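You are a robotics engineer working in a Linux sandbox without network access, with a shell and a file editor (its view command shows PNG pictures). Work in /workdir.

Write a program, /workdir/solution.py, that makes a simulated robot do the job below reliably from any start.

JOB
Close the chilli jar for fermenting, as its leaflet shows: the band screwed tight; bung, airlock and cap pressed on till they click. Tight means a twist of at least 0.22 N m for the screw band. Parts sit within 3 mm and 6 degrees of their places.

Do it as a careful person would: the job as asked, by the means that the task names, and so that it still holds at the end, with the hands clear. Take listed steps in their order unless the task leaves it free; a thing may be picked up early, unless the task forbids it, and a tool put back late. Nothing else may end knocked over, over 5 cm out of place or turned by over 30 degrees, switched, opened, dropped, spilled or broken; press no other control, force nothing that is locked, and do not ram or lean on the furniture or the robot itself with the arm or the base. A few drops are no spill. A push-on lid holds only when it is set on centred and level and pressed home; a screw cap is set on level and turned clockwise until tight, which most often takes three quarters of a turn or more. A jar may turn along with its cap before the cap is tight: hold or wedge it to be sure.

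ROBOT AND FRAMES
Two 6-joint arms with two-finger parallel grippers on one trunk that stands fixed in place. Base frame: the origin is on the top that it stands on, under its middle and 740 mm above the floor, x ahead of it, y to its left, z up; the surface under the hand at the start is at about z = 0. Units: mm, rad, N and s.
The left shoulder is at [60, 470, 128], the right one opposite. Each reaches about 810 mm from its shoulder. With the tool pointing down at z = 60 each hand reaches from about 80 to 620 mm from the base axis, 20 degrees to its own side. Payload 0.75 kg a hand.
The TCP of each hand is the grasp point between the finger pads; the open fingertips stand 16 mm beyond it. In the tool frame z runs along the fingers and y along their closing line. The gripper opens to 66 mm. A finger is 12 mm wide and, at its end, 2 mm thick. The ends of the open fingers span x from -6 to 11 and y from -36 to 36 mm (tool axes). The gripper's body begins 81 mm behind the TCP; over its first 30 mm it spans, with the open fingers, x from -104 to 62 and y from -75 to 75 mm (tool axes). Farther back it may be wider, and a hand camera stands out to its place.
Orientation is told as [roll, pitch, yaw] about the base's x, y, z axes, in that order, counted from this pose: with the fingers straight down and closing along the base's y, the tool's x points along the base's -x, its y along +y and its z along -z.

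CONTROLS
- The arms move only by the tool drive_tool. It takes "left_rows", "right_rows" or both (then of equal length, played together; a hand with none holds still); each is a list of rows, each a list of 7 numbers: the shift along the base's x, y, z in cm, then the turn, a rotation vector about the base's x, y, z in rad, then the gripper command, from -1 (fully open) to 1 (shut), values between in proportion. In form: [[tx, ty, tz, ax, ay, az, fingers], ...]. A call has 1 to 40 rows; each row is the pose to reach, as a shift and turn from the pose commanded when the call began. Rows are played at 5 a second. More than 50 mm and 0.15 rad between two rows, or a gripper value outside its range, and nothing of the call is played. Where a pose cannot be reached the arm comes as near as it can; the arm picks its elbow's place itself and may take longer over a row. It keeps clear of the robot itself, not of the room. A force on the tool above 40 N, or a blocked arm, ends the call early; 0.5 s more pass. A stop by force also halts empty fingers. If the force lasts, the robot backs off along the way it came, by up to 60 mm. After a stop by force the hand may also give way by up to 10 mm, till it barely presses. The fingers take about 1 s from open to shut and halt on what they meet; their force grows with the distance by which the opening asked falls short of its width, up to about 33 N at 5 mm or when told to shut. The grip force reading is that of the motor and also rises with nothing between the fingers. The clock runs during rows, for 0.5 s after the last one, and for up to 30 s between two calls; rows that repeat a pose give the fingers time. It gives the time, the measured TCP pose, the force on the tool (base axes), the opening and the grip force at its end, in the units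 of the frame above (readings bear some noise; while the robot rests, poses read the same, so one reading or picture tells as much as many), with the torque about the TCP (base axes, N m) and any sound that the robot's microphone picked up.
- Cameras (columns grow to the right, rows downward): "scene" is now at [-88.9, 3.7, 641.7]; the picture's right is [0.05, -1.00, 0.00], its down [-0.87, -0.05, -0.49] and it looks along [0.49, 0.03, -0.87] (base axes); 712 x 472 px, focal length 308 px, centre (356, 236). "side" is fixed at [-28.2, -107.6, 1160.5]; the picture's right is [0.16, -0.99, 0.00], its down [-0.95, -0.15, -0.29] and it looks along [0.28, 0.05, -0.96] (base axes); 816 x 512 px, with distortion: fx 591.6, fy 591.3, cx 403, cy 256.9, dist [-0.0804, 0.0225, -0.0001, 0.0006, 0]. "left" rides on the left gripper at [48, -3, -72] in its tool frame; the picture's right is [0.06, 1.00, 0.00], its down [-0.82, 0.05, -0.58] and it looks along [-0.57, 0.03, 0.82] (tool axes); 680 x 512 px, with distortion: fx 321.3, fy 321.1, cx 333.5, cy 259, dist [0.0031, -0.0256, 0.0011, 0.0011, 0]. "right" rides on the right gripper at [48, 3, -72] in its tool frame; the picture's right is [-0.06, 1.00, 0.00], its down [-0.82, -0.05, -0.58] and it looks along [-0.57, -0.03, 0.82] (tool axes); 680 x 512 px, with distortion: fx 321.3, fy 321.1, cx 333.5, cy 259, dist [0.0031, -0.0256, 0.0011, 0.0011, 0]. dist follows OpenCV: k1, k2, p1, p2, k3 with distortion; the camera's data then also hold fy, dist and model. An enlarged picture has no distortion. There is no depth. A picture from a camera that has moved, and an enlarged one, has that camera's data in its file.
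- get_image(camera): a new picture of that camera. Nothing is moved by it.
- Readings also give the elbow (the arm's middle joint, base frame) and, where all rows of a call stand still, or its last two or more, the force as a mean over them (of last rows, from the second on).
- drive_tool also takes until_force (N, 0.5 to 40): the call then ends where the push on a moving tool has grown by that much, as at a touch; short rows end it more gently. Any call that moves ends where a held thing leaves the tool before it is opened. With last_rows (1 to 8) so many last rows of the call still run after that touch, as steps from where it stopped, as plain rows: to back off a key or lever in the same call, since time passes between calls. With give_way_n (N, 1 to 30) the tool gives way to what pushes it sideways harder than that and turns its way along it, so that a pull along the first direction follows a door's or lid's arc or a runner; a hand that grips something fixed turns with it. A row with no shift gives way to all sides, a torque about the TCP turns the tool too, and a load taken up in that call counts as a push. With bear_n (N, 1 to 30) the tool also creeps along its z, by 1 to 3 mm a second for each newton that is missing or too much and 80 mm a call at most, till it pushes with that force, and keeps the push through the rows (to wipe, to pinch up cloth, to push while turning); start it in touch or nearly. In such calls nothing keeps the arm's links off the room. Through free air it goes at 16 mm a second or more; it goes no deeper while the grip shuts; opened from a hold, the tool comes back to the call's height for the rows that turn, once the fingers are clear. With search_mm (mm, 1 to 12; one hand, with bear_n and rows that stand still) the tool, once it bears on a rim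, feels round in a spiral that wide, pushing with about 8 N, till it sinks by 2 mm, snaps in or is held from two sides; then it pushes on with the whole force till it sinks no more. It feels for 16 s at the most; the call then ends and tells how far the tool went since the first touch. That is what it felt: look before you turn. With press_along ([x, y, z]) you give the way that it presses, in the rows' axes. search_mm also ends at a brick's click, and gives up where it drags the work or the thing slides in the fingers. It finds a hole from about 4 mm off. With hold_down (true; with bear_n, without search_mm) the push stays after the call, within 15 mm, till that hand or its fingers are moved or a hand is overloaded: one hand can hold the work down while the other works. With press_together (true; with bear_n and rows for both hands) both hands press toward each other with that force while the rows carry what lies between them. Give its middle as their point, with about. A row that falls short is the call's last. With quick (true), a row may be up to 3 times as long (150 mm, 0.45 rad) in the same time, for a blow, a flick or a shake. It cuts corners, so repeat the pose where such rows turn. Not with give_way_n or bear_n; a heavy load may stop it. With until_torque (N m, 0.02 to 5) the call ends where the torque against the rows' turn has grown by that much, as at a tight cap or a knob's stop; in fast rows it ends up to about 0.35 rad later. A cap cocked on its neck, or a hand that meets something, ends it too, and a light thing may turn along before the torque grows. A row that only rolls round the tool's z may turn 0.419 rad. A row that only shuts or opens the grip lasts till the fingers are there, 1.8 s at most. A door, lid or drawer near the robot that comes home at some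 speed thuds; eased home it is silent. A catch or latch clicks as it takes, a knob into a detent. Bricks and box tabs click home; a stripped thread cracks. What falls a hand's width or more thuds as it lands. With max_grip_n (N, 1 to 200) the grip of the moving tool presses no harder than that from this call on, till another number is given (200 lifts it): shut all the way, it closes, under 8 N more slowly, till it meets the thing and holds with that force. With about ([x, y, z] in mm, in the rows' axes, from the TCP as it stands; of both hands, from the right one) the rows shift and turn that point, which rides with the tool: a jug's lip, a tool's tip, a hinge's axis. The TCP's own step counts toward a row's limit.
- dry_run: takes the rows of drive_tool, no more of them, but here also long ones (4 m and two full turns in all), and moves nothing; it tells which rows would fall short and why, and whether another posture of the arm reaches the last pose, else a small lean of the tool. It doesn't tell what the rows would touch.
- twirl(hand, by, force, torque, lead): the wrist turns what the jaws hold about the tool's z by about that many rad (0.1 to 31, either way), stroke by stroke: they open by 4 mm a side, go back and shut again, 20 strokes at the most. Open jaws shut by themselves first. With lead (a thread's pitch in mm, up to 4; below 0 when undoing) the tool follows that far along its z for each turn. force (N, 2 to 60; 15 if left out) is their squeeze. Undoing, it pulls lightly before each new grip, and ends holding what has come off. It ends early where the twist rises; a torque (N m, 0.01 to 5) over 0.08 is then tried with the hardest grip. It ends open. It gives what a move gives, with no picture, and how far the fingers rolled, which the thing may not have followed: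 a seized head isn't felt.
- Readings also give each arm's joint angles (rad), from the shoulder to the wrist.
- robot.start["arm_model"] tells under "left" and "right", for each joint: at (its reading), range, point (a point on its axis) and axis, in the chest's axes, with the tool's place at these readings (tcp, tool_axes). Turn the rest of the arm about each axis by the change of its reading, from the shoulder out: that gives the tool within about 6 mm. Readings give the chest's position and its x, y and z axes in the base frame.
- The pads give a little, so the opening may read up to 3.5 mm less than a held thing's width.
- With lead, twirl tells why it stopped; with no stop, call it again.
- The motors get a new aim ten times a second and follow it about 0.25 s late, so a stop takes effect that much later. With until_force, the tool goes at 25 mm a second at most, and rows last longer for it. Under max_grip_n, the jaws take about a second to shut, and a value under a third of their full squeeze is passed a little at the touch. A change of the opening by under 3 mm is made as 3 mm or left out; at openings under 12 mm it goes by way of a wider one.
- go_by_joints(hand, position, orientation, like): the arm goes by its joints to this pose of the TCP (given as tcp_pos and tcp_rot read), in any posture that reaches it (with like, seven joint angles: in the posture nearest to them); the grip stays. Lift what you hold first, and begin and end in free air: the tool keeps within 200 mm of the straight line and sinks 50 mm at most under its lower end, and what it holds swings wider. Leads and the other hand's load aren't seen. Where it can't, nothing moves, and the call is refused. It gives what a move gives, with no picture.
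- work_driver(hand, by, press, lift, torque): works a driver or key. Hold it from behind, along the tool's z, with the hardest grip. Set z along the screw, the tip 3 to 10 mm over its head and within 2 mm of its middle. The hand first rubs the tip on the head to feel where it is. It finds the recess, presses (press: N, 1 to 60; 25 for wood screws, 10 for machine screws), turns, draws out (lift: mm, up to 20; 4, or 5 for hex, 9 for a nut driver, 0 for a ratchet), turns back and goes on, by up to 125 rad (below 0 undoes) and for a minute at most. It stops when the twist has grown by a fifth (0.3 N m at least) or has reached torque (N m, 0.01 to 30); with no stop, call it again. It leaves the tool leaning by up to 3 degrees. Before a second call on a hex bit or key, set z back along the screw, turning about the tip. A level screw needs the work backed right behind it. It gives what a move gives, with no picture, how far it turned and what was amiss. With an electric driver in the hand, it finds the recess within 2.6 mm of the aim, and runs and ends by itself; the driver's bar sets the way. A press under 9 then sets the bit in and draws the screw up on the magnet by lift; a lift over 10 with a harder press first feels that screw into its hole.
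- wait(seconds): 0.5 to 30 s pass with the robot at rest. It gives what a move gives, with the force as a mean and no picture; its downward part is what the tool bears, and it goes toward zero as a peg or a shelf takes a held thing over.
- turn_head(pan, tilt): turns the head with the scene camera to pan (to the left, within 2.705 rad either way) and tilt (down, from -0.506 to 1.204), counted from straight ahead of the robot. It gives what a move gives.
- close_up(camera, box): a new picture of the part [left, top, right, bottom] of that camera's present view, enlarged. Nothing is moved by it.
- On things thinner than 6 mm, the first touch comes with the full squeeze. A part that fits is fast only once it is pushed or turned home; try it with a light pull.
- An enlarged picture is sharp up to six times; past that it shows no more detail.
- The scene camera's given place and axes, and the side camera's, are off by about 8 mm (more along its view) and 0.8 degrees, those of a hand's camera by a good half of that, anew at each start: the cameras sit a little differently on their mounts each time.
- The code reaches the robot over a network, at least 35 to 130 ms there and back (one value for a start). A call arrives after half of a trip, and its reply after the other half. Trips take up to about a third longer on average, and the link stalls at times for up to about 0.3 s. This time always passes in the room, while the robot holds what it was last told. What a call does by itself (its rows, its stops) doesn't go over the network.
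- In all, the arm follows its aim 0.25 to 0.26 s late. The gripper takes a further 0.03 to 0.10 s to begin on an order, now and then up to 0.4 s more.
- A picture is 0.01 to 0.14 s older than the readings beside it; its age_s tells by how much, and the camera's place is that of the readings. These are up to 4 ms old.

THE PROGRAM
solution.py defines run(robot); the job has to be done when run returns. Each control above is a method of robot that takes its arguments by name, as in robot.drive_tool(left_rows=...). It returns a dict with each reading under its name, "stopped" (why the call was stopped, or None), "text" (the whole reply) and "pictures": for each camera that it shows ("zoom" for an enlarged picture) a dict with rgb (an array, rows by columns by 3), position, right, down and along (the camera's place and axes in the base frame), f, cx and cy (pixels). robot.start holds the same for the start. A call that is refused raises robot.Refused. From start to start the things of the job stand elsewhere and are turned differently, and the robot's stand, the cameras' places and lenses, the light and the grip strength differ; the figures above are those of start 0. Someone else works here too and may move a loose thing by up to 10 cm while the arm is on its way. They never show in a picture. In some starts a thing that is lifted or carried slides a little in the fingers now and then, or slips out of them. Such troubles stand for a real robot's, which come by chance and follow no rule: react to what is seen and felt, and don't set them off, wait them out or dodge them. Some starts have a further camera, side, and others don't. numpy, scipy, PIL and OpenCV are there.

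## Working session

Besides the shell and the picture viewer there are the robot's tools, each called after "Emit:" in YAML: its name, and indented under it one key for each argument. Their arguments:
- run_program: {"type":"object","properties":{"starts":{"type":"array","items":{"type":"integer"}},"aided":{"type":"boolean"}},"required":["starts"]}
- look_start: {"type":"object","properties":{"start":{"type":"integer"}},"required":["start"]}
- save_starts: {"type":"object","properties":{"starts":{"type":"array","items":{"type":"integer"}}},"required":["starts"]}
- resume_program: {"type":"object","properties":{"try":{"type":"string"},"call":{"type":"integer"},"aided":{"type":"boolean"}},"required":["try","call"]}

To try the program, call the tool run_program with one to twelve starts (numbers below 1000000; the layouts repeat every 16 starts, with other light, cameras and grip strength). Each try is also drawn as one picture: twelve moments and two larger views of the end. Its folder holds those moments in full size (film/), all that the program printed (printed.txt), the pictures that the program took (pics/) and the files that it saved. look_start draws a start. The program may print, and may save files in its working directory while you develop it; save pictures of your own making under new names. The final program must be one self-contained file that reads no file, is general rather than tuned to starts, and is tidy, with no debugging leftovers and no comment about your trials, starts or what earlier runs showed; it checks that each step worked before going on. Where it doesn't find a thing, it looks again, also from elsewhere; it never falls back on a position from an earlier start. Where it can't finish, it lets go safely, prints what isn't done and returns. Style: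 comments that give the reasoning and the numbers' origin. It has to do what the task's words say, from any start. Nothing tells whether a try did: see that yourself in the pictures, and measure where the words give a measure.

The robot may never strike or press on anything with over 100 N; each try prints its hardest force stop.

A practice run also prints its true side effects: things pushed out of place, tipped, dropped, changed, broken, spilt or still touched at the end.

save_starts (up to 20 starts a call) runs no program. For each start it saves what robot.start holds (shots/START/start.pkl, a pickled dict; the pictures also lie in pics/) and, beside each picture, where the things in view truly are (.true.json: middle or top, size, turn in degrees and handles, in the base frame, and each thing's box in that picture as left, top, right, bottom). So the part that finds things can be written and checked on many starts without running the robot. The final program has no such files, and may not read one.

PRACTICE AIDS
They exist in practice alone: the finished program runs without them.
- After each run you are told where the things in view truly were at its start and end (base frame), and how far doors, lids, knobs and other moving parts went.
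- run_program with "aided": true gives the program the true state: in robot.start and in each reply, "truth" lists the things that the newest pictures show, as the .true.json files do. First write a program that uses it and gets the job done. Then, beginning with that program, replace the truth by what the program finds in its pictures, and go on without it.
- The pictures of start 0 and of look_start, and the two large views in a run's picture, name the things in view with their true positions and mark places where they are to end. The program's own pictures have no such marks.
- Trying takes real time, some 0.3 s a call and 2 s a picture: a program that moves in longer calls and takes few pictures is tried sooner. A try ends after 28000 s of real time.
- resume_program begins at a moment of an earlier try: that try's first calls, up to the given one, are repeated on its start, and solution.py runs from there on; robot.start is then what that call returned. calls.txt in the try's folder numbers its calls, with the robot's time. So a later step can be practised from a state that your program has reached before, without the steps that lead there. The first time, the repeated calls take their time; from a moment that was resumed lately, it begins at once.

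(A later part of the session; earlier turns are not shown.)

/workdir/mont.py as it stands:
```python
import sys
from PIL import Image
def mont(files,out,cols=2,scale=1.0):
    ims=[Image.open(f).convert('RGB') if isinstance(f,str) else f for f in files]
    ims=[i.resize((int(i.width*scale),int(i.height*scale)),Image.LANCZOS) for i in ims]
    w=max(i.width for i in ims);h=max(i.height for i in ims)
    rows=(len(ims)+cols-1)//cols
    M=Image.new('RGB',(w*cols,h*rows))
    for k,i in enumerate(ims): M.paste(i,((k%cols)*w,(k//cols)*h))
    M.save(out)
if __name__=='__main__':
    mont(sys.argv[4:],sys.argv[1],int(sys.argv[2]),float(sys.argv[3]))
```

View /workdir/runs/003_start0/film.png

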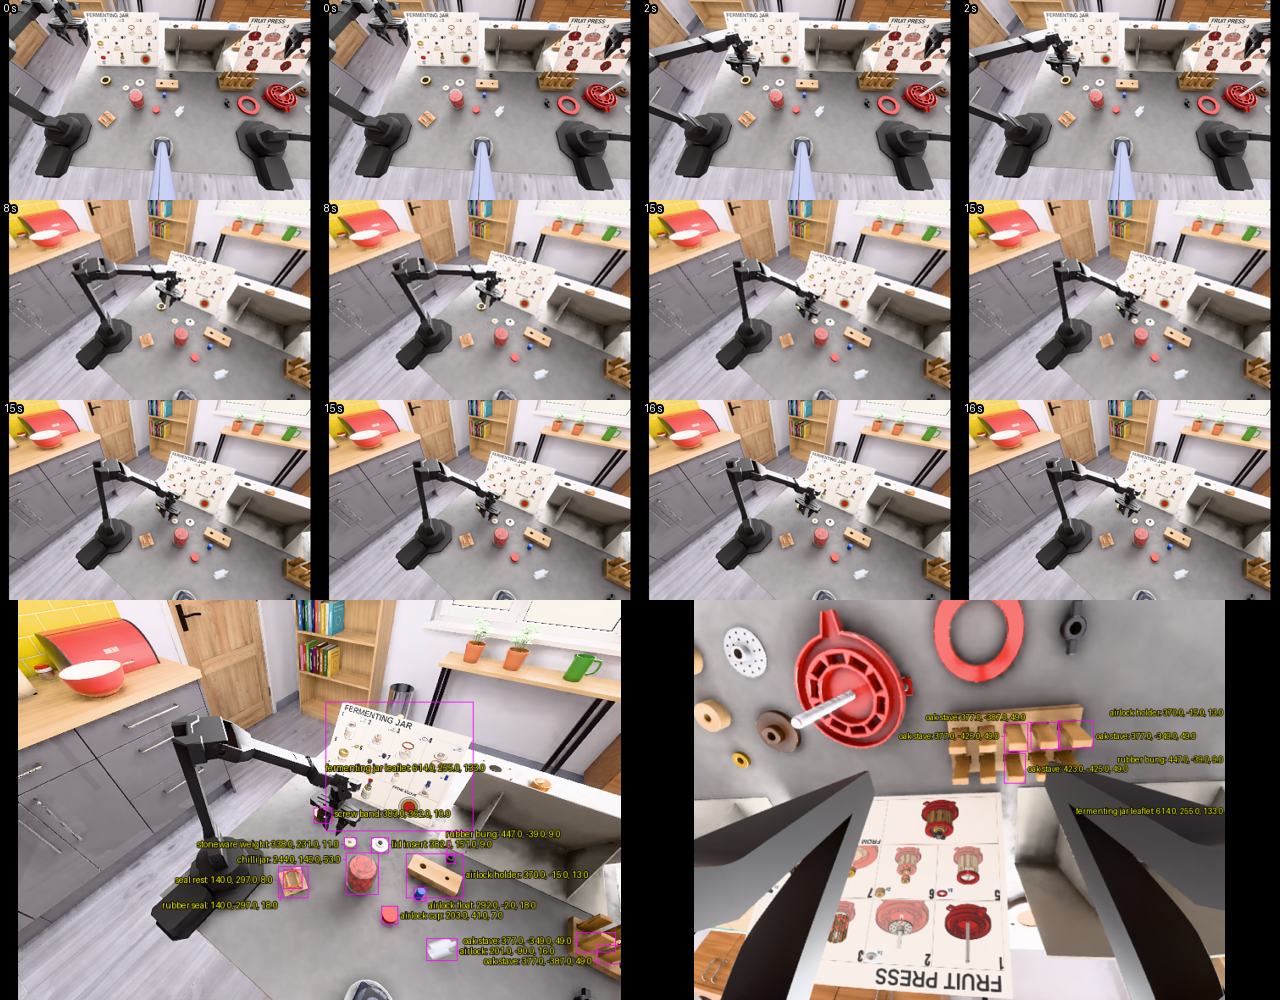

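```bash
cd /workdir; python3 mont.py tmp/a.png 2 1 runs/003_start0/pics/{004,010,013,016}_left.png
```

```text
(no output)
```

View /workdir/tmp/a.png

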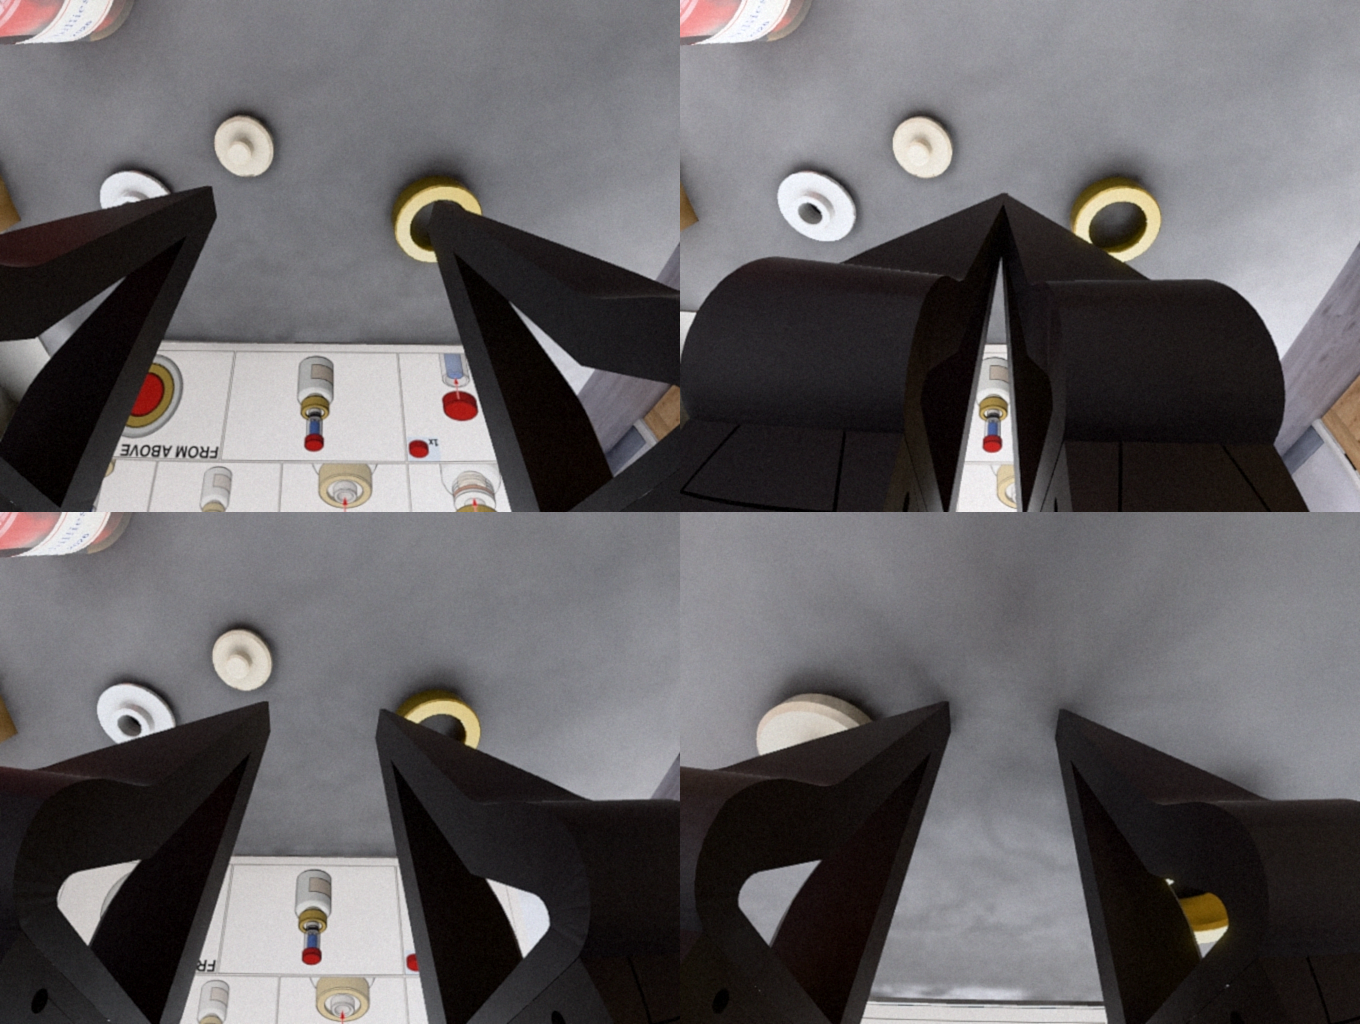

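```bash
cd /workdir; mkdir -p dev; cat > dev/dl.py <<'E'
import numpy as np, pickle, json, time
from scipy.spatial.transform import Rotation as Rot
R0=np.diag([-1.,1,-1])
def rpy2R(r): return Rot.from_euler('xyz',r).as_matrix()@R0
def R2rpy(R): return Rot.from_matrix(R@R0.T).as_euler('xyz')
def rv(v): return Rot.from_rotvec(v).as_matrix()
def lg(R): return Rot.from_matrix(R).as_rotvec()
def toolR(yaw,lean=0.,roll=0.):
    return rv([0,0,yaw])@rv([0,-lean,0])@R0@rv([0,0,roll])
def proj(p,X):
    d=np.atleast_2d(X)-p['position']
    z=d@p['along']
    return np.stack([p['cx']+p['f']*(d@p['right'])/z,p['cy']+p['f']*(d@p['down'])/z],-1)
class H:
    def __init__(s,robot,side,log):
        s.r=robot;s.s=side;s.log=log;s.g=-1
        s.take(robot.start); s.cp=s.p.copy(); s.cR=s.R.copy()
    def take(s,r):
        s.last=r
        s.p=np.array(r[s.s+'_tcp_pos']);s.R=rpy2R(r[s.s+'_tcp_rot']);s.q=np.array(r[s.s+'_joint angles'])
        s.F=np.array(r[s.s+'_wrist_force']);s.T=np.array(r[s.s+'_torque']);s.w=r[s.s+'_grip_width']
    def rec(s,kind):
        s.log.append(dict(kind=kind,side=s.s,cp=s.cp.copy(),cR=s.cR.copy(),p=s.p,R=s.R,q=s.q,F=s.F,T=s.T,t=s.last['time'],w=s.w))
    def jgo(s,p,R):
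        r=s.r.go_by_joints(hand=s.s,position=[float(x) for x in p],orientation=[float(x) for x in R2rpy(R)])
        s.take(r);s.cp=np.array(p,float);s.cR=R.copy();s.rec('jgo')
    def go(s,p,R=None,step=30.,hold=1,g=None,**kw):
        if R is None:R=s.cR
        if g is not None:s.g=g
        d=np.array(p,float)-s.cp;w=lg(R@s.cR.T)
        n=int(max(1,np.ceil(np.linalg.norm(d)/step),np.ceil(np.linalg.norm(w)/.14)))
        rows=[list(d*k/n/10)+list(w*k/n)+[s.g] for k in range(1,n+1)];rows+=[rows[-1]]*hold
        r=s.r.drive_tool(**{s.s+'_rows':[[float(x) for x in q] for q in rows]},**kw)
        s.take(r);s.cp=np.array(p,float);s.cR=R.copy();s.rec('go')
        if r['stopped']:print('STOP',r['stopped'])
        return r
    def pic(s):
        p=s.r.get_image(camera=s.s)['pictures'][s.s]
        s.log.append(dict(kind='pic',side=s.s,pic=p,q=s.q,p=s.p,R=s.R,F=s.F,T=s.T,w=s.w,cp=s.cp.copy(),cR=s.cR.copy()));s.lp=p;return p
    def zoom(s,X,rad):
        c=proj(s.lp,X)[0];h=rad*s.lp['f']/np.linalg.norm(X-s.lp['position'])
        box=[int(max(0,c[0]-h*1.33)),int(max(0,c[1]-h)),int(min(679,c[0]+h*1.33)),int(min(511,c[1]+h))]
        p=s.r.close_up(camera=s.s,box=box)['pictures']['zoom']
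        s.log.append(dict(kind='zoom',side=s.s,pic=p,q=s.q,p=s.p,R=s.R,w=s.w));return p
    def view(s,X,yaw,lean,dist):
        R=toolR(yaw,lean)
        d=np.array([-np.sin(.25),0,np.cos(.25)])
        p=np.array(X)-R@(np.array([48,0,-72])+d*dist)
        s.go(p,R,hold=2)
E
cat > solution.py <<'E'
import sys; sys.path.insert(0,'/workdir/dev')
from dl import *
def run(robot):
    log=[]
    L=H(robot,'left',log);Rt=H(robot,'right',log)
    L.jgo([380,380,250],toolR(0));Rt.jgo([300,-400,300],toolR(0))
    P=dict(band=[383,362,10],weight=[338,231,11],insert=[382,151,9],seal=[140,297,18],jar=[244,145,95],cap=[203,41,7],flt=[292,-2,18],bung=[447,-39,9],air=[201,-90,16],holder=[370,-15,20])
    def do(h,n,yaw,lean,dist,rad):
        X=np.array(P[n],float)
        h.go([h.cp[0],h.cp[1],220])
        R=toolR(yaw,lean);d=np.array([-np.sin(.25),0,np.cos(.25)])
        p=X-R@(np.array([48,0,-72])+d*dist)
        h.go([p[0],p[1],220],R)
        h.view(X,yaw,lean,dist);h.pic();h.zoom(X,rad);print(n,yaw,lean,h.p,h.cp.round(1))
    do(L,'band',-.3,0,160,50);do(L,'band',-.3,.8,170,50)
    do(L,'weight',-.6,0,150,36);do(L,'weight',-.6,.85,160,36)
    do(L,'insert',-.7,0,150,45);do(L,'insert',-.5,.85,170,45)
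    do(L,'seal',-1.1,0,150,60)
    do(L,'jar',-1.0,0,160,50);do(L,'jar',-1.0,.6,160,50);do(L,'jar',-1.0,1.25,170,50)
    L.go([L.cp[0],L.cp[1],220]);L.go([300,400,250],toolR(0))
    do(Rt,'air',1.2,0,160,55);do(Rt,'air',1.0,.7,160,55)
    do(Rt,'cap',1.3,.8,160,36);do(Rt,'flt',1.1,.8,160,36);do(Rt,'bung',1.,.85,160,28);do(Rt,'holder',1.,.4,170,60)
    Rt.go([Rt.cp[0],Rt.cp[1],220])
    pickle.dump(log,open('log.pkl','wb'))
E
```

```text
(no output)
```

Emit:
run_program:
  starts: [0]

```text
start 0: the program ran to its end; ended at 100 s after 85 calls; force stops 0; side effects: none; picture: runs/004_start0/film.png
truly, at the start (base frame, mm): chilli jar middle [244.0, 145.0, 53.0], turned 110.0 degrees; stoneware weight middle [338.0, 231.0, 11.0], turned -140.0 degrees; rubber seal middle [140.0, 297.0, 18.0], turned 55.0 degrees; lid insert middle [382.0, 151.0, 9.0], turned -54.0 degrees; airlock float middle [292.0, -2.0, 18.0], turned -159.0 degrees; screw band middle [383.0, 362.0, 10.0], turned -52.0 degrees; rubber bung middle [447.0, -39.0, 9.0], turned 165.0 degrees; airlock middle [201.0, -90.0, 16.0], turned -40.0 degrees; airlock cap middle [203.0, 41.0, 7.0], turned -119.0 degrees; oak stave middle [377.0, -425.0, 49.0], turned 180.0 degrees; fermenting jar leaflet middle [614.0, 255.0, 133.0], turned -89.0 degrees; oak stave middle [377.0, -387.0, 49.0], turned 180.0 degrees; oak stave middle [423.0, -425.0, 49.0], turned 180.0 degrees; oak stave middle [377.0, -349.0, 49.0], turned 180.0 degrees; oak stave middle [423.0, -387.0, 49.0], turned 180.0 degrees; top hoop middle [255.0, -470.0, 7.0], turned 90.0 degrees
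truly, at the end (base frame, mm): chilli jar middle [245.0, 142.0, 53.0], turned 109.0 degrees; stoneware weight middle [338.0, 231.0, 11.0], turned -140.0 degrees; rubber seal middle [140.0, 297.0, 18.0], turned 55.0 degrees; lid insert middle [308.0, 101.0, 9.0], turned -54.0 degrees; airlock float middle [292.0, -2.0, 18.0], turned -159.0 degrees; screw band middle [383.0, 362.0, 10.0], turned -52.0 degrees; rubber bung middle [447.0, -39.0, 9.0], turned 165.0 degrees; airlock middle [201.0, -90.0, 16.0], turned -40.0 degrees; airlock cap middle [203.0, 41.0, 7.0], turned -119.0 degrees; airlock holder middle [370.0, -15.0, 13.0], turned -90.0 degrees; seal rest middle [140.0, 297.0, 8.0], turned 55.0 degrees; coffee tower leaflet middle [586.0, -200.0, 133.0], turned 90.0 degrees; oak stave middle [377.0, -349.0, 49.0], turned 180.0 degrees; oak stave middle [423.0, -349.0, 49.0], turned 180.0 degrees; fermenting jar leaflet middle [614.0, 255.0, 133.0], turned -89.0 degrees; wing nut middle [260.0, -355.0, 11.0], turned -180.0 degrees
band -0.3 0 [389.6 361.8  91.3] [391.  359.5  93. ]
band -0.3 0.8 [321.8 381.7  78.2] [323.4 380.4  78.9]
weight -0.6 0 [347.1 226.7  83.4] [347.  224.9  84.3]
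weight -0.6 0.85 [291.2 263.8  70.3] [291.1 263.1  72.1]
insert -0.7 0 [389.6 142.9  78.6] [390.3 144.   82.3]
insert -0.5 0.85 [329.7 176.   95.7] [324.3 182.5  74.7]
seal -1.1 0 [144.1 288.   91.4] [144.9 287.3  91.3]
jar -1.0 0 [246.9 137.8 175. ] [248.5 137.9 178. ]
jar -1.0 0.6 [222.8 181.5 165.7] [222.4 178.6 168.3]
jar -1.0 1.25 [197.7 218.5 128.7] [197.5 217.5 129.9]
air 1.2 0 [205.  -84.5  96.2] [204.  -82.2  99. ]
air 1.0 0.7 [ 178.2 -131.3   83.5] [ 175.6 -129.6   84.9]
cap 1.3 0.8 [184.8 -12.8  67.3] [188.6 -10.7  70.9]
flt 1.1 0.8 [264.7 -50.3  77.8] [267.6 -49.9  81.9]
bung 1.0 0.85 [416.6 -85.6  66.3] [416.3 -86.8  70.1]
holder 1.0 0.4 [354.  -43.2 100.9] [353.4 -40.8 107.7]
```

```bash
cd /workdir; ls runs/004_start0/pics | grep png | tr '\n' ' '
```

```text
000_left.png 000_right.png 000_scene.png 000_side.png 007_left.png 008_zoom.png 013_left.png 014_zoom.png 019_left.png 020_zoom.png 025_left.png 026_zoom.png 031_left.png 032_zoom.png 037_left.png 038_zoom.png 043_left.png 044_zoom.png 049_left.png 050_zoom.png 054_left.png 055_zoom.png 060_left.png 061_zoom.png 069_right.png 070_zoom.png 075_right.png 076_zoom.png 081_right.png 082_zoom.png 087_right.png 088_zoom.png 093_right.png 094_zoom.png 099_right.png 100_zoom.png 
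```

```bash
cd /workdir; python3 mont.py tmp/a.png 2 1 runs/004_start0/pics/{008,014,020,026,032,044}_zoom.png;python3 mont.py tmp/b.png 2 1 runs/004_start0/pics/{050,055,061,070,076,082}_zoom.png; python3 mont.py tmp/c.png 2 1 runs/004_start0/pics/{088,094,100}_zoom.png runs/004_start0/pics/060_left.png
```

```text
(no output)
```

View /workdir/tmp/a.png

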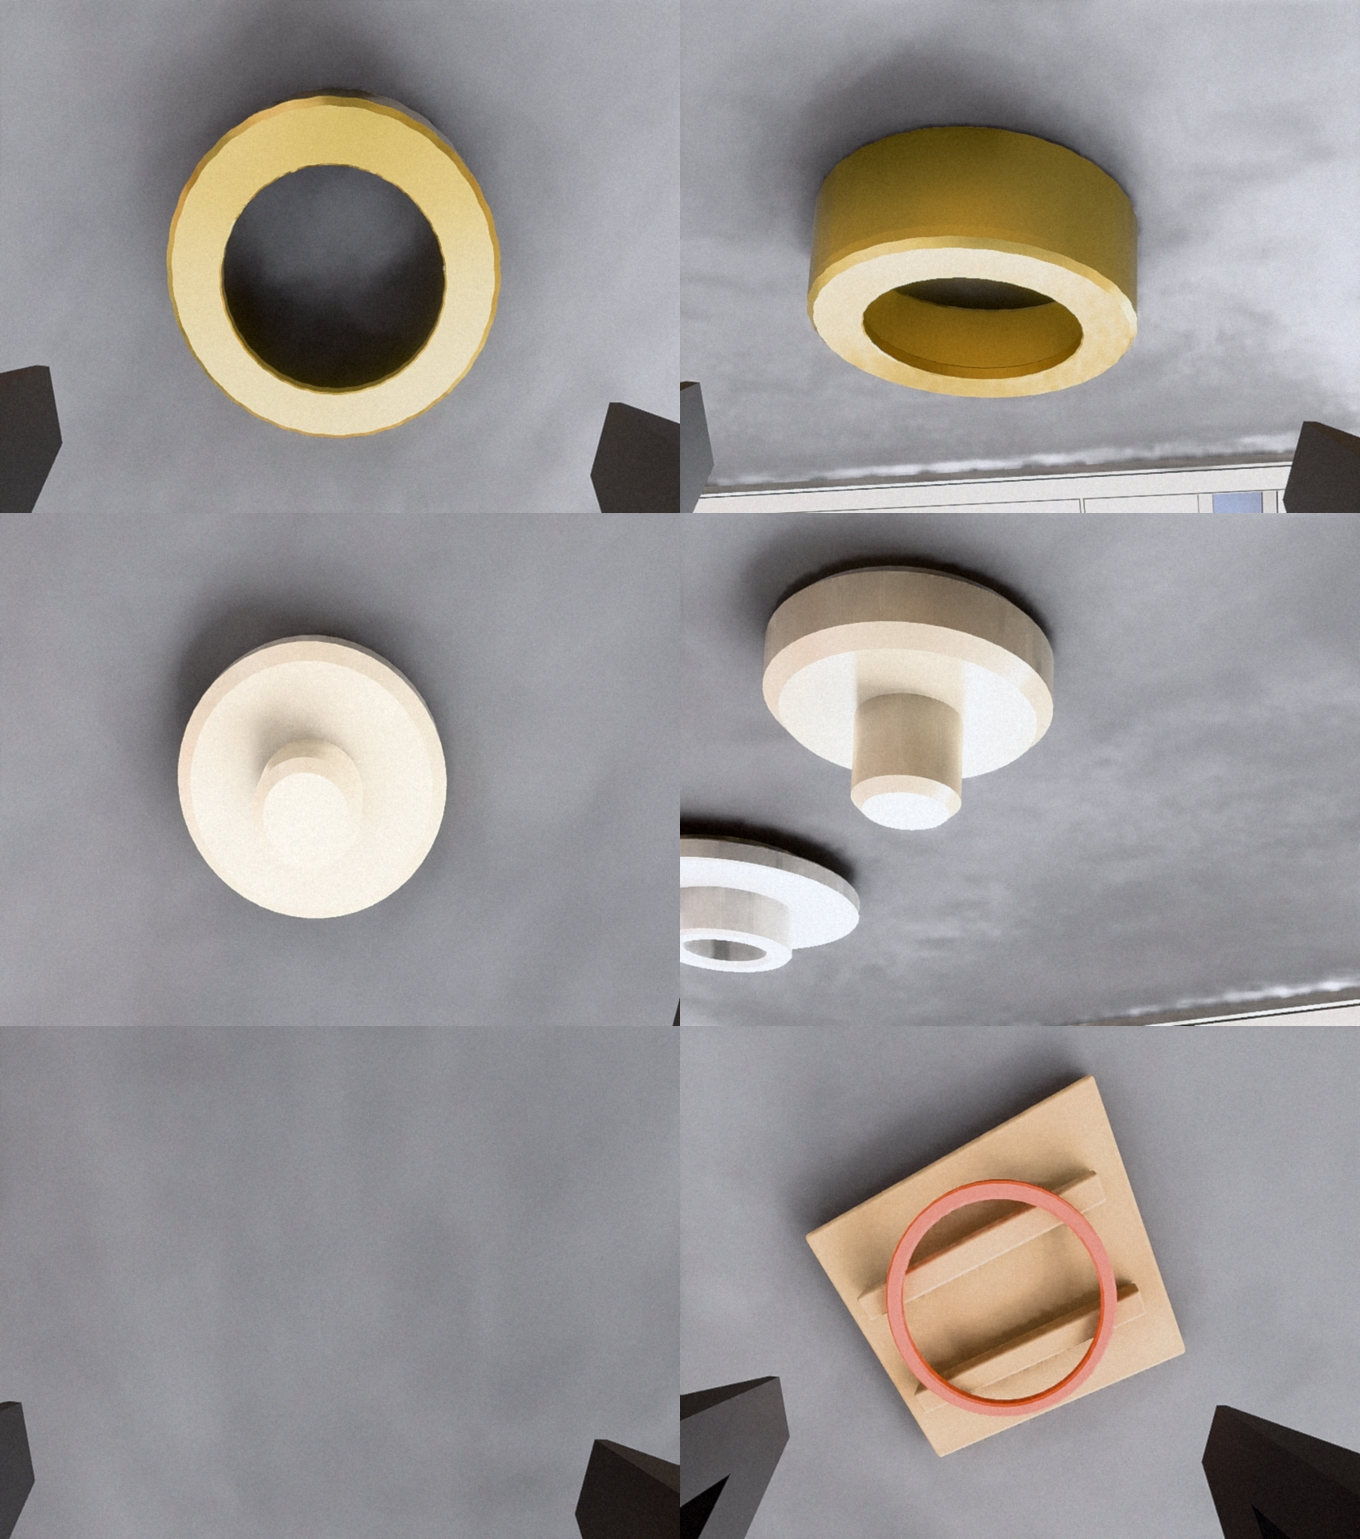

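View /workdir/tmp/b.png

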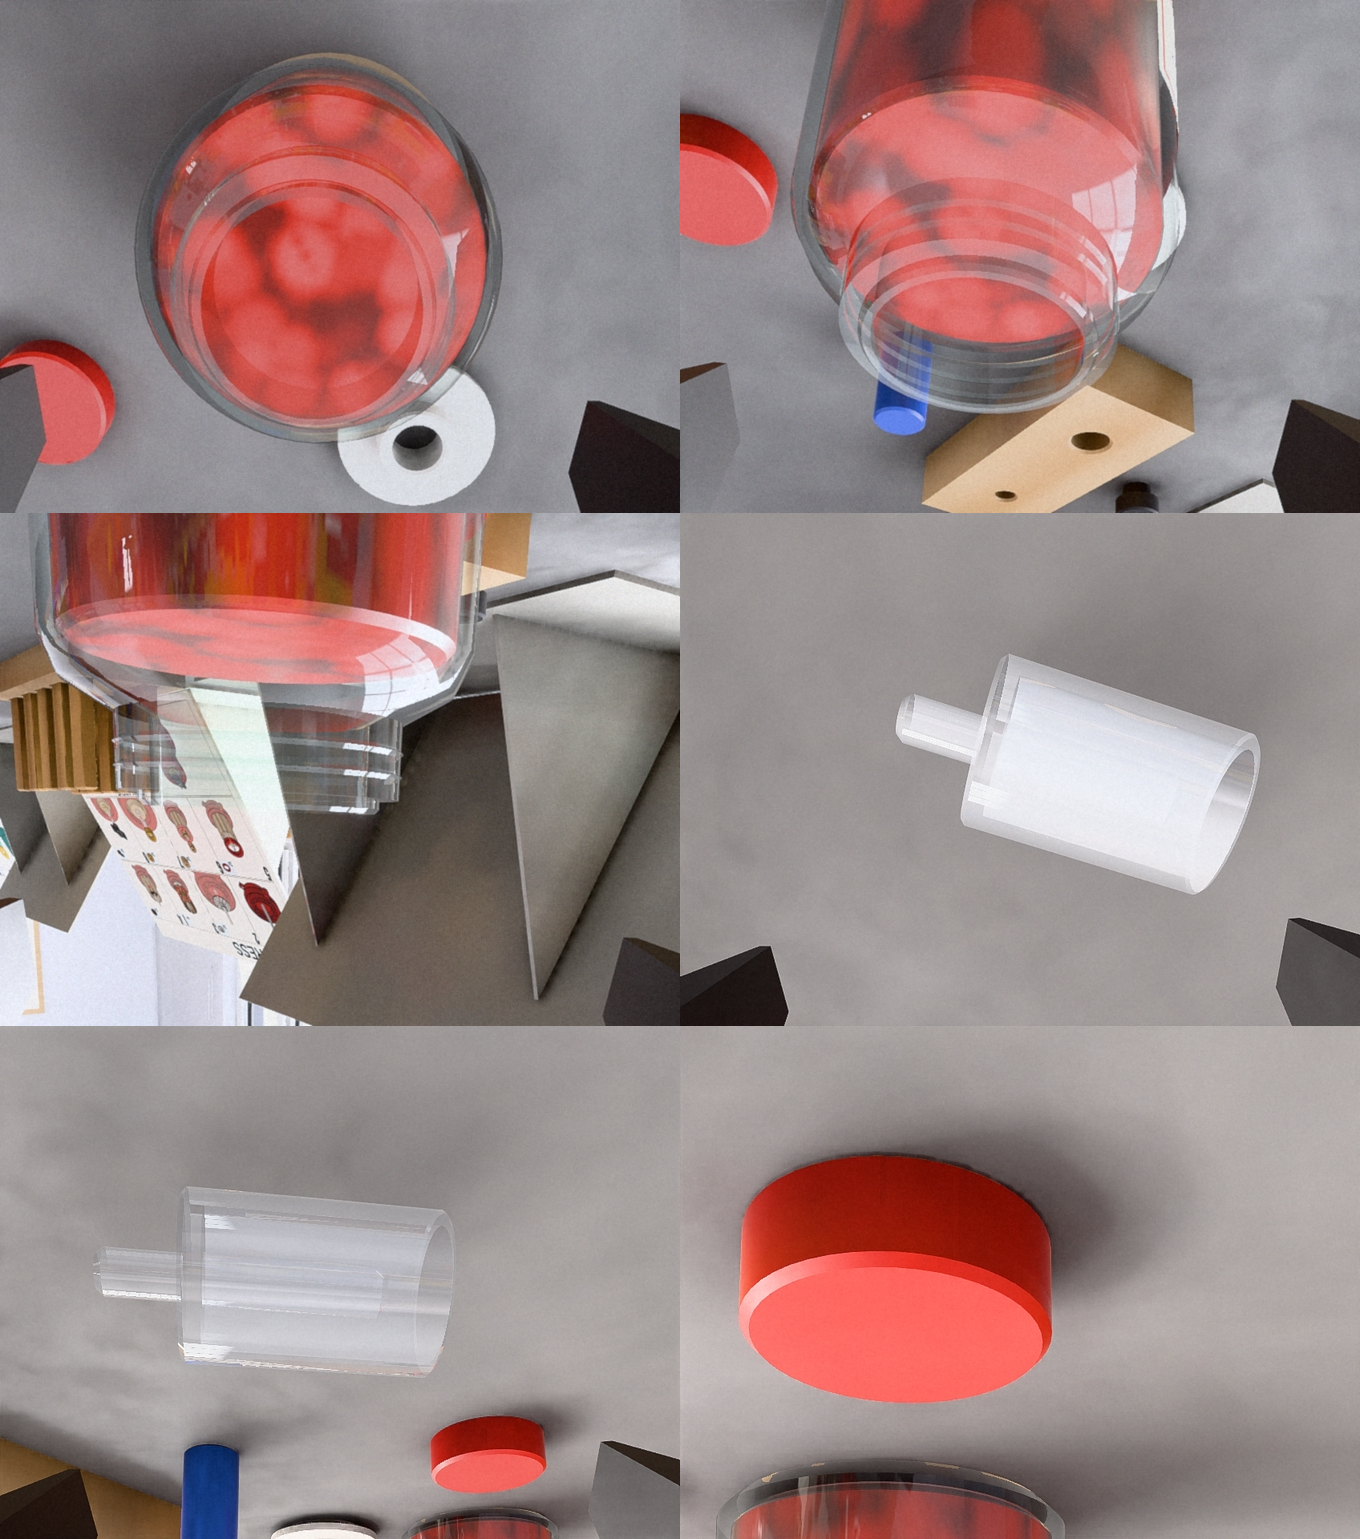

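View /workdir/tmp/c.png

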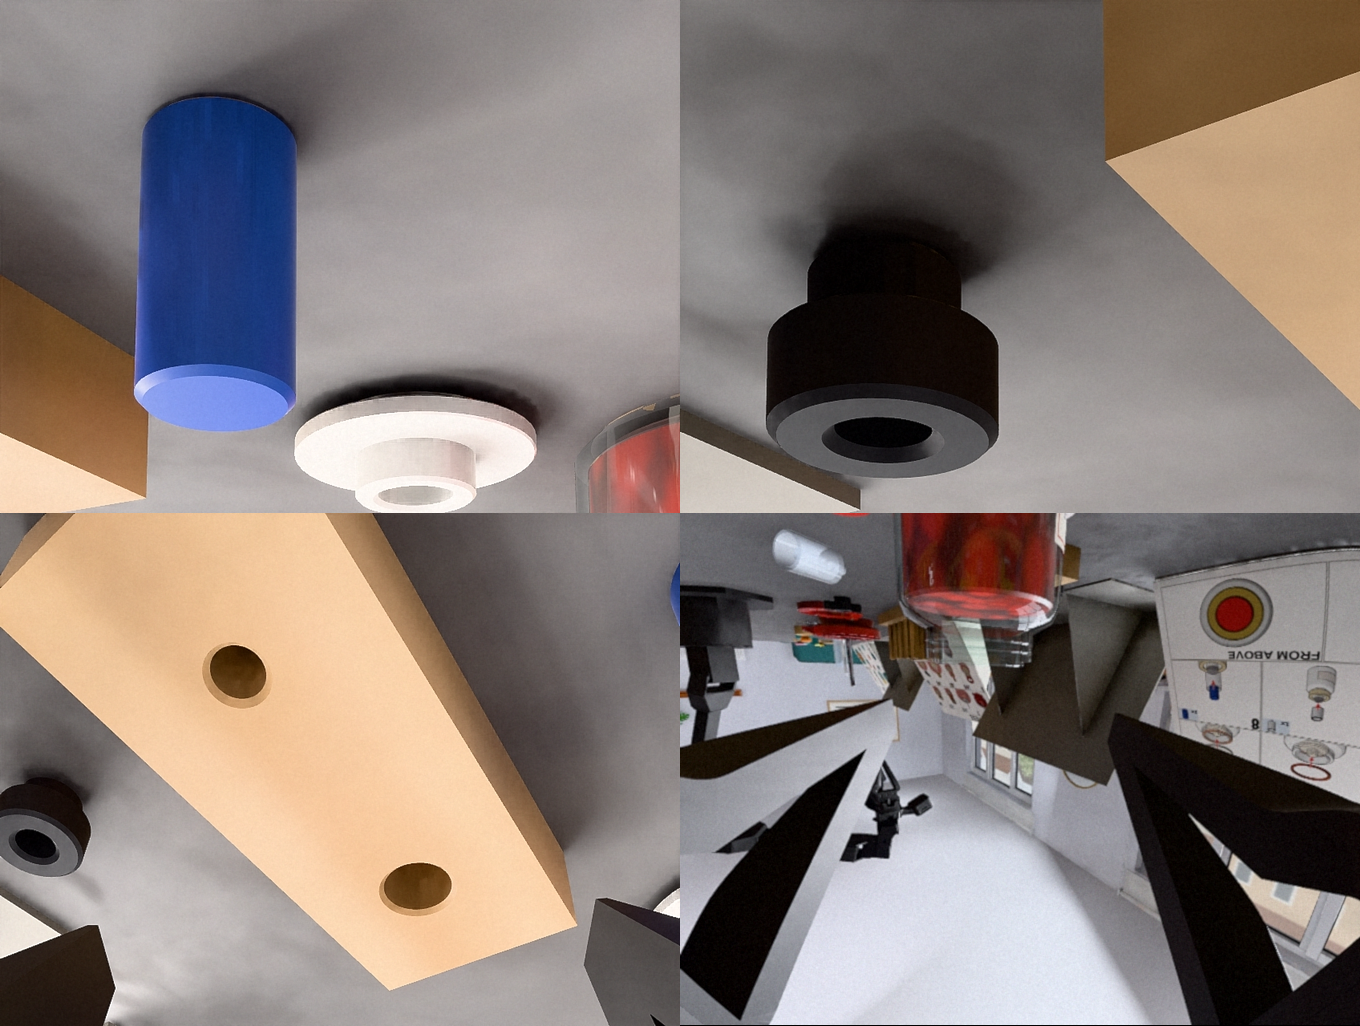

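```bash
cd /workdir
cat > dev/vis.py <<'E'
import numpy as np, cv2
from scipy.spatial.transform import Rotation as Rot
def rv(v): return Rot.from_rotvec(v).as_matrix()
def lg(R): return Rot.from_matrix(R).as_rotvec()
def unit(v): 
    v=np.asarray(v,float); return v/np.linalg.norm(v,axis=-1,keepdims=True)
def frame(a):
    a=unit(a); x=unit(np.cross([0,1,0] if abs(a[1])<.8 else [1,0,0],a)); return np.stack([x,np.cross(a,x),a],1)
class View:
    def __init__(s,p):
        img=p['rgb']; s.f=p['f']; s.c=np.array([p['cx'],p['cy']])-.5
        if p.get('dist') is not None:
            K=np.array([[p['f'],0,s.c[0]],[0,p.get('fy',p['f']),s.c[1]],[0,0,1]]);K2=K.copy();K2[1,1]=s.f
            img=cv2.undistort(img,K,np.array(p['dist'],float),None,K2)
        s.rgb=img; s.img=cv2.GaussianBlur(img.astype(np.float32),(0,0),.7)
        s.pos=np.array(p['position'],float)
        s.R=Rot.from_matrix(np.stack([p['right'],p['down'],p['along']],1)).as_matrix()
    def project(s,X):
        d=(np.asarray(X)-s.pos)@s.R
        return s.c+s.f*d[...,:2]/d[...,2:]
    def ray(s,uv):
        uv=np.asarray(uv,float)
        return unit(np.concatenate([(uv-s.c)/s.f,np.ones(uv.shape[:-1]+(1,))],-1)@s.R.T)
class Shape:
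    def __init__(s,prof,clear=False):
        s.prof=np.array(prof,float);s.clear=clear
        s.lo=s.prof[:,1].min()-1;s.size=np.hypot(2*s.prof[:,0].max(),np.ptp(s.prof[:,1]))
        m=np.zeros((int((s.prof[:,1].max()-s.lo)*10)+12,int(s.prof[:,0].max()*10)+12),np.uint8)
        cv2.fillPoly(m,[np.round((s.prof-[0,s.lo])*10).astype(np.int32)],1)
        s.mask=cv2.erode(m,np.ones((3,3),np.uint8))
    def hides(s,X,eye):
        if s.clear: return np.zeros(len(X),bool)
        d=unit(eye-X); t=np.concatenate([np.arange(.3,3,.3),np.arange(3,s.size,.8)])
        P=X[:,None]+t[None,:,None]*d[:,None]
        r=np.clip(np.hypot(P[...,0],P[...,1])*10+.5,0,s.mask.shape[1]-1).astype(int)
        z=np.clip((P[...,2]-s.lo)*10+.5,0,s.mask.shape[0]-1).astype(int)
        return s.mask[z,r].any(1)
    def edges(s,eye,gap):
        # returns per-sample (i,j,t,phi): point = lerp(prof[i],prof[j],t) at angle phi
        out=[];n=len(s.prof);rho=np.hypot(eye[0],eye[1]);pe=np.arctan2(eye[1],eye[0])
        for i,(r,z) in enumerate(s.prof):
            if r>0:
                k=max(8,int(6.28*r/gap));out+=[(i,i,0,p) for p in np.arange(k)*2*np.pi/k]
            j=(i+1)%n;dr,dz=s.prof[j]-s.prof[i]
            if (dz>1.5 or (s.clear and abs(dz)>1.5)) and r>0 and rho>0:
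                c=(r+dr*(eye[2]-z)/dz)/rho
                if abs(c)<1:
                    k=max(1,int(np.hypot(dr,dz)/gap))
                    out+=[(i,j,(m+.5)/k,pe+sg*np.arccos(c)) for m in range(k) for sg in(-1,1)]
        S=np.array(out);X,T=s.points(S,s.prof)
        ok=~s.hides(X,eye)
        return S[ok]
    @staticmethod
    def points(S,prof):
        i,j=S[:,0].astype(int),S[:,1].astype(int);d=prof[j]-prof[i];p=prof[i]+S[:,2:3]*d
        c,sn=np.cos(S[:,3]),np.sin(S[:,3])
        X=np.stack([p[:,0]*c,p[:,0]*sn,p[:,1]],1)
        T=np.where((i==j)[:,None],np.stack([-sn,c,0*c],1),np.stack([d[:,0]*c,d[:,0]*sn,d[:,1]],1))
        return X,unit(T)
def normals(v,X,T):
    uv=v.project(X);t=unit(v.project(X+.01*T)-uv+1e-12);return uv,np.stack([-t[:,1],t[:,0]],1)
def response(v,uv,nr,half,img=None):
    img=v.img if img is None else img
    o=np.arange(-half-1,half+2);tg=np.stack([nr[:,1],-nr[:,0]],1)
    acc=0
    for k in(-2,0,2):
        P=(uv[:,None]+o[None,:,None]*nr[:,None]+k*tg[:,None]).astype(np.float32)
        acc=acc+cv2.remap(img,P[...,0],P[...,1],cv2.INTER_LINEAR,borderMode=cv2.BORDER_REPLICATE)
    return np.linalg.norm(acc[:,2:]-acc[:,:-2],axis=-1)/3
def peaks(m,sig,floor=6):
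    half=m.shape[1]//2;o=np.arange(-half+1,half)
    a,b,c=m[:,:-2],m[:,1:-1],m[:,2:]
    pk=(b>a)&(b>=c)&(b>floor)
    sub=o+.5*(a-c)/np.minimum(a-2*b+c,-1e-6)
    w=np.where(pk,b/(b+15)*np.exp(-.5*np.clip(sub/sig,-30,30)**2),0)
    k=w.argmax(1);r=np.arange(len(m))
    return np.where(w[r,k]>0,sub[r,k],0),w[r,k]
def coarse(v,uv,nr,reach,blur=1.5):
    g=cv2.GaussianBlur(v.img,(0,0),blur);gx=cv2.Sobel(g,-1,1,0)/4;gy=cv2.Sobel(g,-1,0,1)/4
    A=(gx*gx-gy*gy).sum(-1);B=2*(gx*gy).sum(-1);m=(gx*gx+gy*gy).sum(-1)+8**2
    A=np.pad(A/m,reach);B=np.pad(B/m,reach);sc=0;h,w=m.shape
    for (x,y),(a,b) in zip(np.round(uv).astype(int),nr):
        if 0<=x<w and 0<=y<h: sc=sc+A[y:y+2*reach+1,x:x+2*reach+1]*(a*a-b*b)+B[y:y+2*reach+1,x:x+2*reach+1]*2*a*b
    sc=sc/len(uv);y,x=np.unravel_index(sc.argmax(),sc.shape)
    return np.array([x-reach,y-reach]),sc.max()
def draw(v,uvs,scale=1,col=(0,255,0)):
    im=cv2.resize(v.rgb,None,fx=scale,fy=scale,interpolation=cv2.INTER_CUBIC).copy()
    for p in uvs:
        if np.all(np.abs(p)<5000): cv2.circle(im,tuple(np.round(((p+.5)*scale-.5)*8).astype(int)),5,col,-1,cv2.LINE_AA,3)
    return im
E
cat > dev/geo.py <<'E'
import sys; sys.path.insert(0,'/workdir/dev')
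from vis import *
import pickle
from PIL import Image
sys.path.insert(0,'/workdir'); from mont import mont
def fitgeo(views,c0s,a0,fn,par,free,clear=False,reach=90,sigs=(8,6,4,3,2,2,1.5,1.5,1.2,1.2),psig=1.0):
    par=dict(par);poses=[];p0=dict(par)
    for v,c0 in zip(views,c0s):
        sh=Shape(fn(**par),clear);R=frame(a0);best=None
        for sc in (.92,.94,.96,.98,1,1.02,1.04,1.06,1.08):
            c=v.pos+(np.array(c0,float)-v.pos)*sc
            S=sh.edges((v.pos-c)@R,1.5);X,T=Shape.points(S,sh.prof);uv,nr=normals(v,X@R.T+c,T@R.T)
            d,s=coarse(v,uv,nr,reach,2.5)
            if best is None or s>best[0]:
                r1=v.ray(v.project(c)+d);Q=rv(np.cross(unit(c-v.pos),r1));best=(s,v.pos+Q@(c-v.pos),Q@R)
        poses.append([best[1],best[2]])
    for it,sig in enumerate(sigs):
        sh=Shape(fn(**par),clear);Js=[];es=[];ws=[];n=len(views)
        for k,(v,(c,R)) in enumerate(zip(views,poses)):
            S=sh.edges((v.pos-c)@R,.7);X,T=Shape.points(S,sh.prof);W=X@R.T+c;uv,nr=normals(v,W,T@R.T)
            e,w=peaks(response(v,uv,nr,int(3*sig)+2),sig)
            J=np.zeros((len(S),5*n+len(free)))
            dn=lambda W2:((v.project(W2)-uv)*nr).sum(1)
            for m in range(3):J[:,5*k+m]=dn(W+np.eye(3)[m]*.01)/.01
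            for m in range(2):J[:,5*k+3+m]=dn(X@(rv(R[:,m]*1e-4)@R).T+c)/1e-4
            for m,nm in enumerate(free):
                q=dict(par);q[nm]+=.01;X2,_=Shape.points(S,np.array(fn(**q),float));J[:,5*n+m]=dn(X2@R.T+c)/.01
            Js.append(J);es.append(e);ws.append(w)
        J=np.vstack(Js);e=np.concatenate(es);w=np.concatenate(ws)
        P=np.diag([1e-3,1e-3,1e-3,10,10]*n+[(1e5 if it<2 else 1/psig**2)]*len(free))
        d=np.linalg.solve(J.T@(J*w[:,None])+P,J.T@(w*e))
        for k in range(n):
            c,R=poses[k];poses[k]=[c+d[5*k:5*k+3],rv(R[:,:2]@d[5*k+3:5*k+5])@R]
        for m,nm in enumerate(free):par[nm]+=d[5*n+m]
    print({k:round(float(x),2) for k,x in par.items()},'rms',np.sqrt((w*e*e).sum()/w.sum()).round(2),'w',w.mean().round(2))
    ims=[];sh=Shape(fn(**par),clear)
    for v,(c,R) in zip(views,poses):
        print('   c',c.round(1),'axis deg',np.degrees(R[:,2]).round(1)[:2])
        S=sh.edges((v.pos-c)@R,1.5);X,T=Shape.points(S,sh.prof);ims.append(Image.fromarray(draw(v,v.project(X@R.T+c))))
    return par,poses,ims
def load(run,n):
    import json
    import glob
    f=glob.glob(f'/workdir/runs/{run}*/pics/{n:03d}_*.png')[0]
    p=json.load(open(f[:-4]+'.json'));p['rgb']=np.array(Image.open(f).convert('RGB'));return View(p)
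E
cat > dev/g1.py <<'E'
from geo import *
V=lambda *n:[load('004',k) for k in n]
Z=[0,0,1];ims=[]
def band(R,h,c,ri,t,rw):return [(rw,0),(R,0),(R,h-c),(R-c,h),(ri,h),(ri,h-t),(rw,h-t)]
ims+=fitgeo(V(8,14),[[383,362,0]]*2,Z,band,dict(R=30,h=20,c=1,ri=19.5,t=3,rw=27),'h c ri t rw'.split())[2]
def weight(R,h1,c,cb,rk,h,ck):return [(0,0),(R-cb,0),(R,cb),(R,h1-c),(R-c,h1),(rk,h1),(rk,h-ck),(rk-ck,h),(0,h)]
ims+=fitgeo(V(20,26),[[338,231,0]]*2,Z,weight,dict(R=18.5,h1=9,c=1.5,cb=1,rk=6.5,h=22,ck=1.2),'h1 c cb rk h ck'.split())[2]
def cap(R,h,c):return [(0,0),(R,0),(R,h-c),(R-c,h),(0,h)]
ims+=fitgeo(V(82),[[203,41,0]],Z,cap,dict(R=19.5,h=13,c=1),'h c'.split())[2]
ims+=fitgeo(V(88),[[292,-2,0]],Z,cap,dict(R=10,h=36,c=1),'h c'.split(),reach=160)[2]
def bung(R,h,c,rs,hs,cs,rh,ch):return [(rh,0),(rs-cs,0),(rs,cs),(rs,hs),(R,hs),(R,h-c),(R-c,h),(rh+ch,h),(rh,h-ch)]
ims+=fitgeo(V(94,100),[[447,-39,0]]*2,Z,bung,dict(R=11.5,h=18,c=1,rs=7.8,hs=8,cs=1,rh=4.7,ch=1),'h c rs hs cs rh ch'.split(),reach=160)[2]
def seal(R,h,c,ri,ci):return [(ri+ci,0),(R-c,0),(R,c),(R,h-c),(R-c,h),(ri+ci,h),(ri,h-ci),(ri,ci)]
ims+=fitgeo(V(44),[[140,297,16]],Z,seal,dict(R=26,h=4,c=.6,ri=22,ci=.6),'c ri ci'.split())[2]
mont(ims,'/workdir/tmp/a.png',3,.75)
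E
cd dev; time python3 g1.py
```

```text
{'R': 30.0, 'h': 19.87, 'c': 1.19, 'ri': 20.12, 't': 2.88, 'rw': 27.86} rms 0.5 w 0.7
   c [385.7 360.   -2. ] axis deg [-1.7 -1. ]
   c [382.9 352.8   4.2] axis deg [-0.7  0.8]
{'R': 18.5, 'h1': 8.96, 'c': 1.3, 'cb': 1.25, 'rk': 6.33, 'h': 21.94, 'ck': 0.89} rms 0.81 w 0.28
   c [338.6 225.5  -0.5] axis deg [0.3 1.7]
   c [328.9 219.8  -4.2] axis deg [1.1 6.6]
{'R': 19.5, 'h': 13.78, 'c': 0.07} rms 0.75 w 0.35
   c [220.3  42.1  -2.5] axis deg [-2.1 -1. ]
{'R': 10.0, 'h': 35.67, 'c': 1.0} rms 0.33 w 0.75
   c [302.8 -14.3   4.6] axis deg [ 1.5 -1.2]
{'R': 11.5, 'h': 19.53, 'c': 1.01, 'rs': 7.72, 'hs': 9.77, 'cs': 2.44, 'rh': 4.8, 'ch': 1.2} rms 0.29 w 0.65
   c [457.2 -48.7   9. ] axis deg [ 1.1 -3. ]
   c [443.1 -42.6  -0. ] axis deg [ 2.9 -2.2]
{'R': 26.0, 'h': 4.0, 'c': 0.52, 'ri': 22.55, 'ci': 0.08} rms 0.64 w 0.63
   c [138.4 291.   16.4] axis deg [-2.4  1.5]
real	0m7.456s
user	0m6.801s
sys	0m0.525s
```

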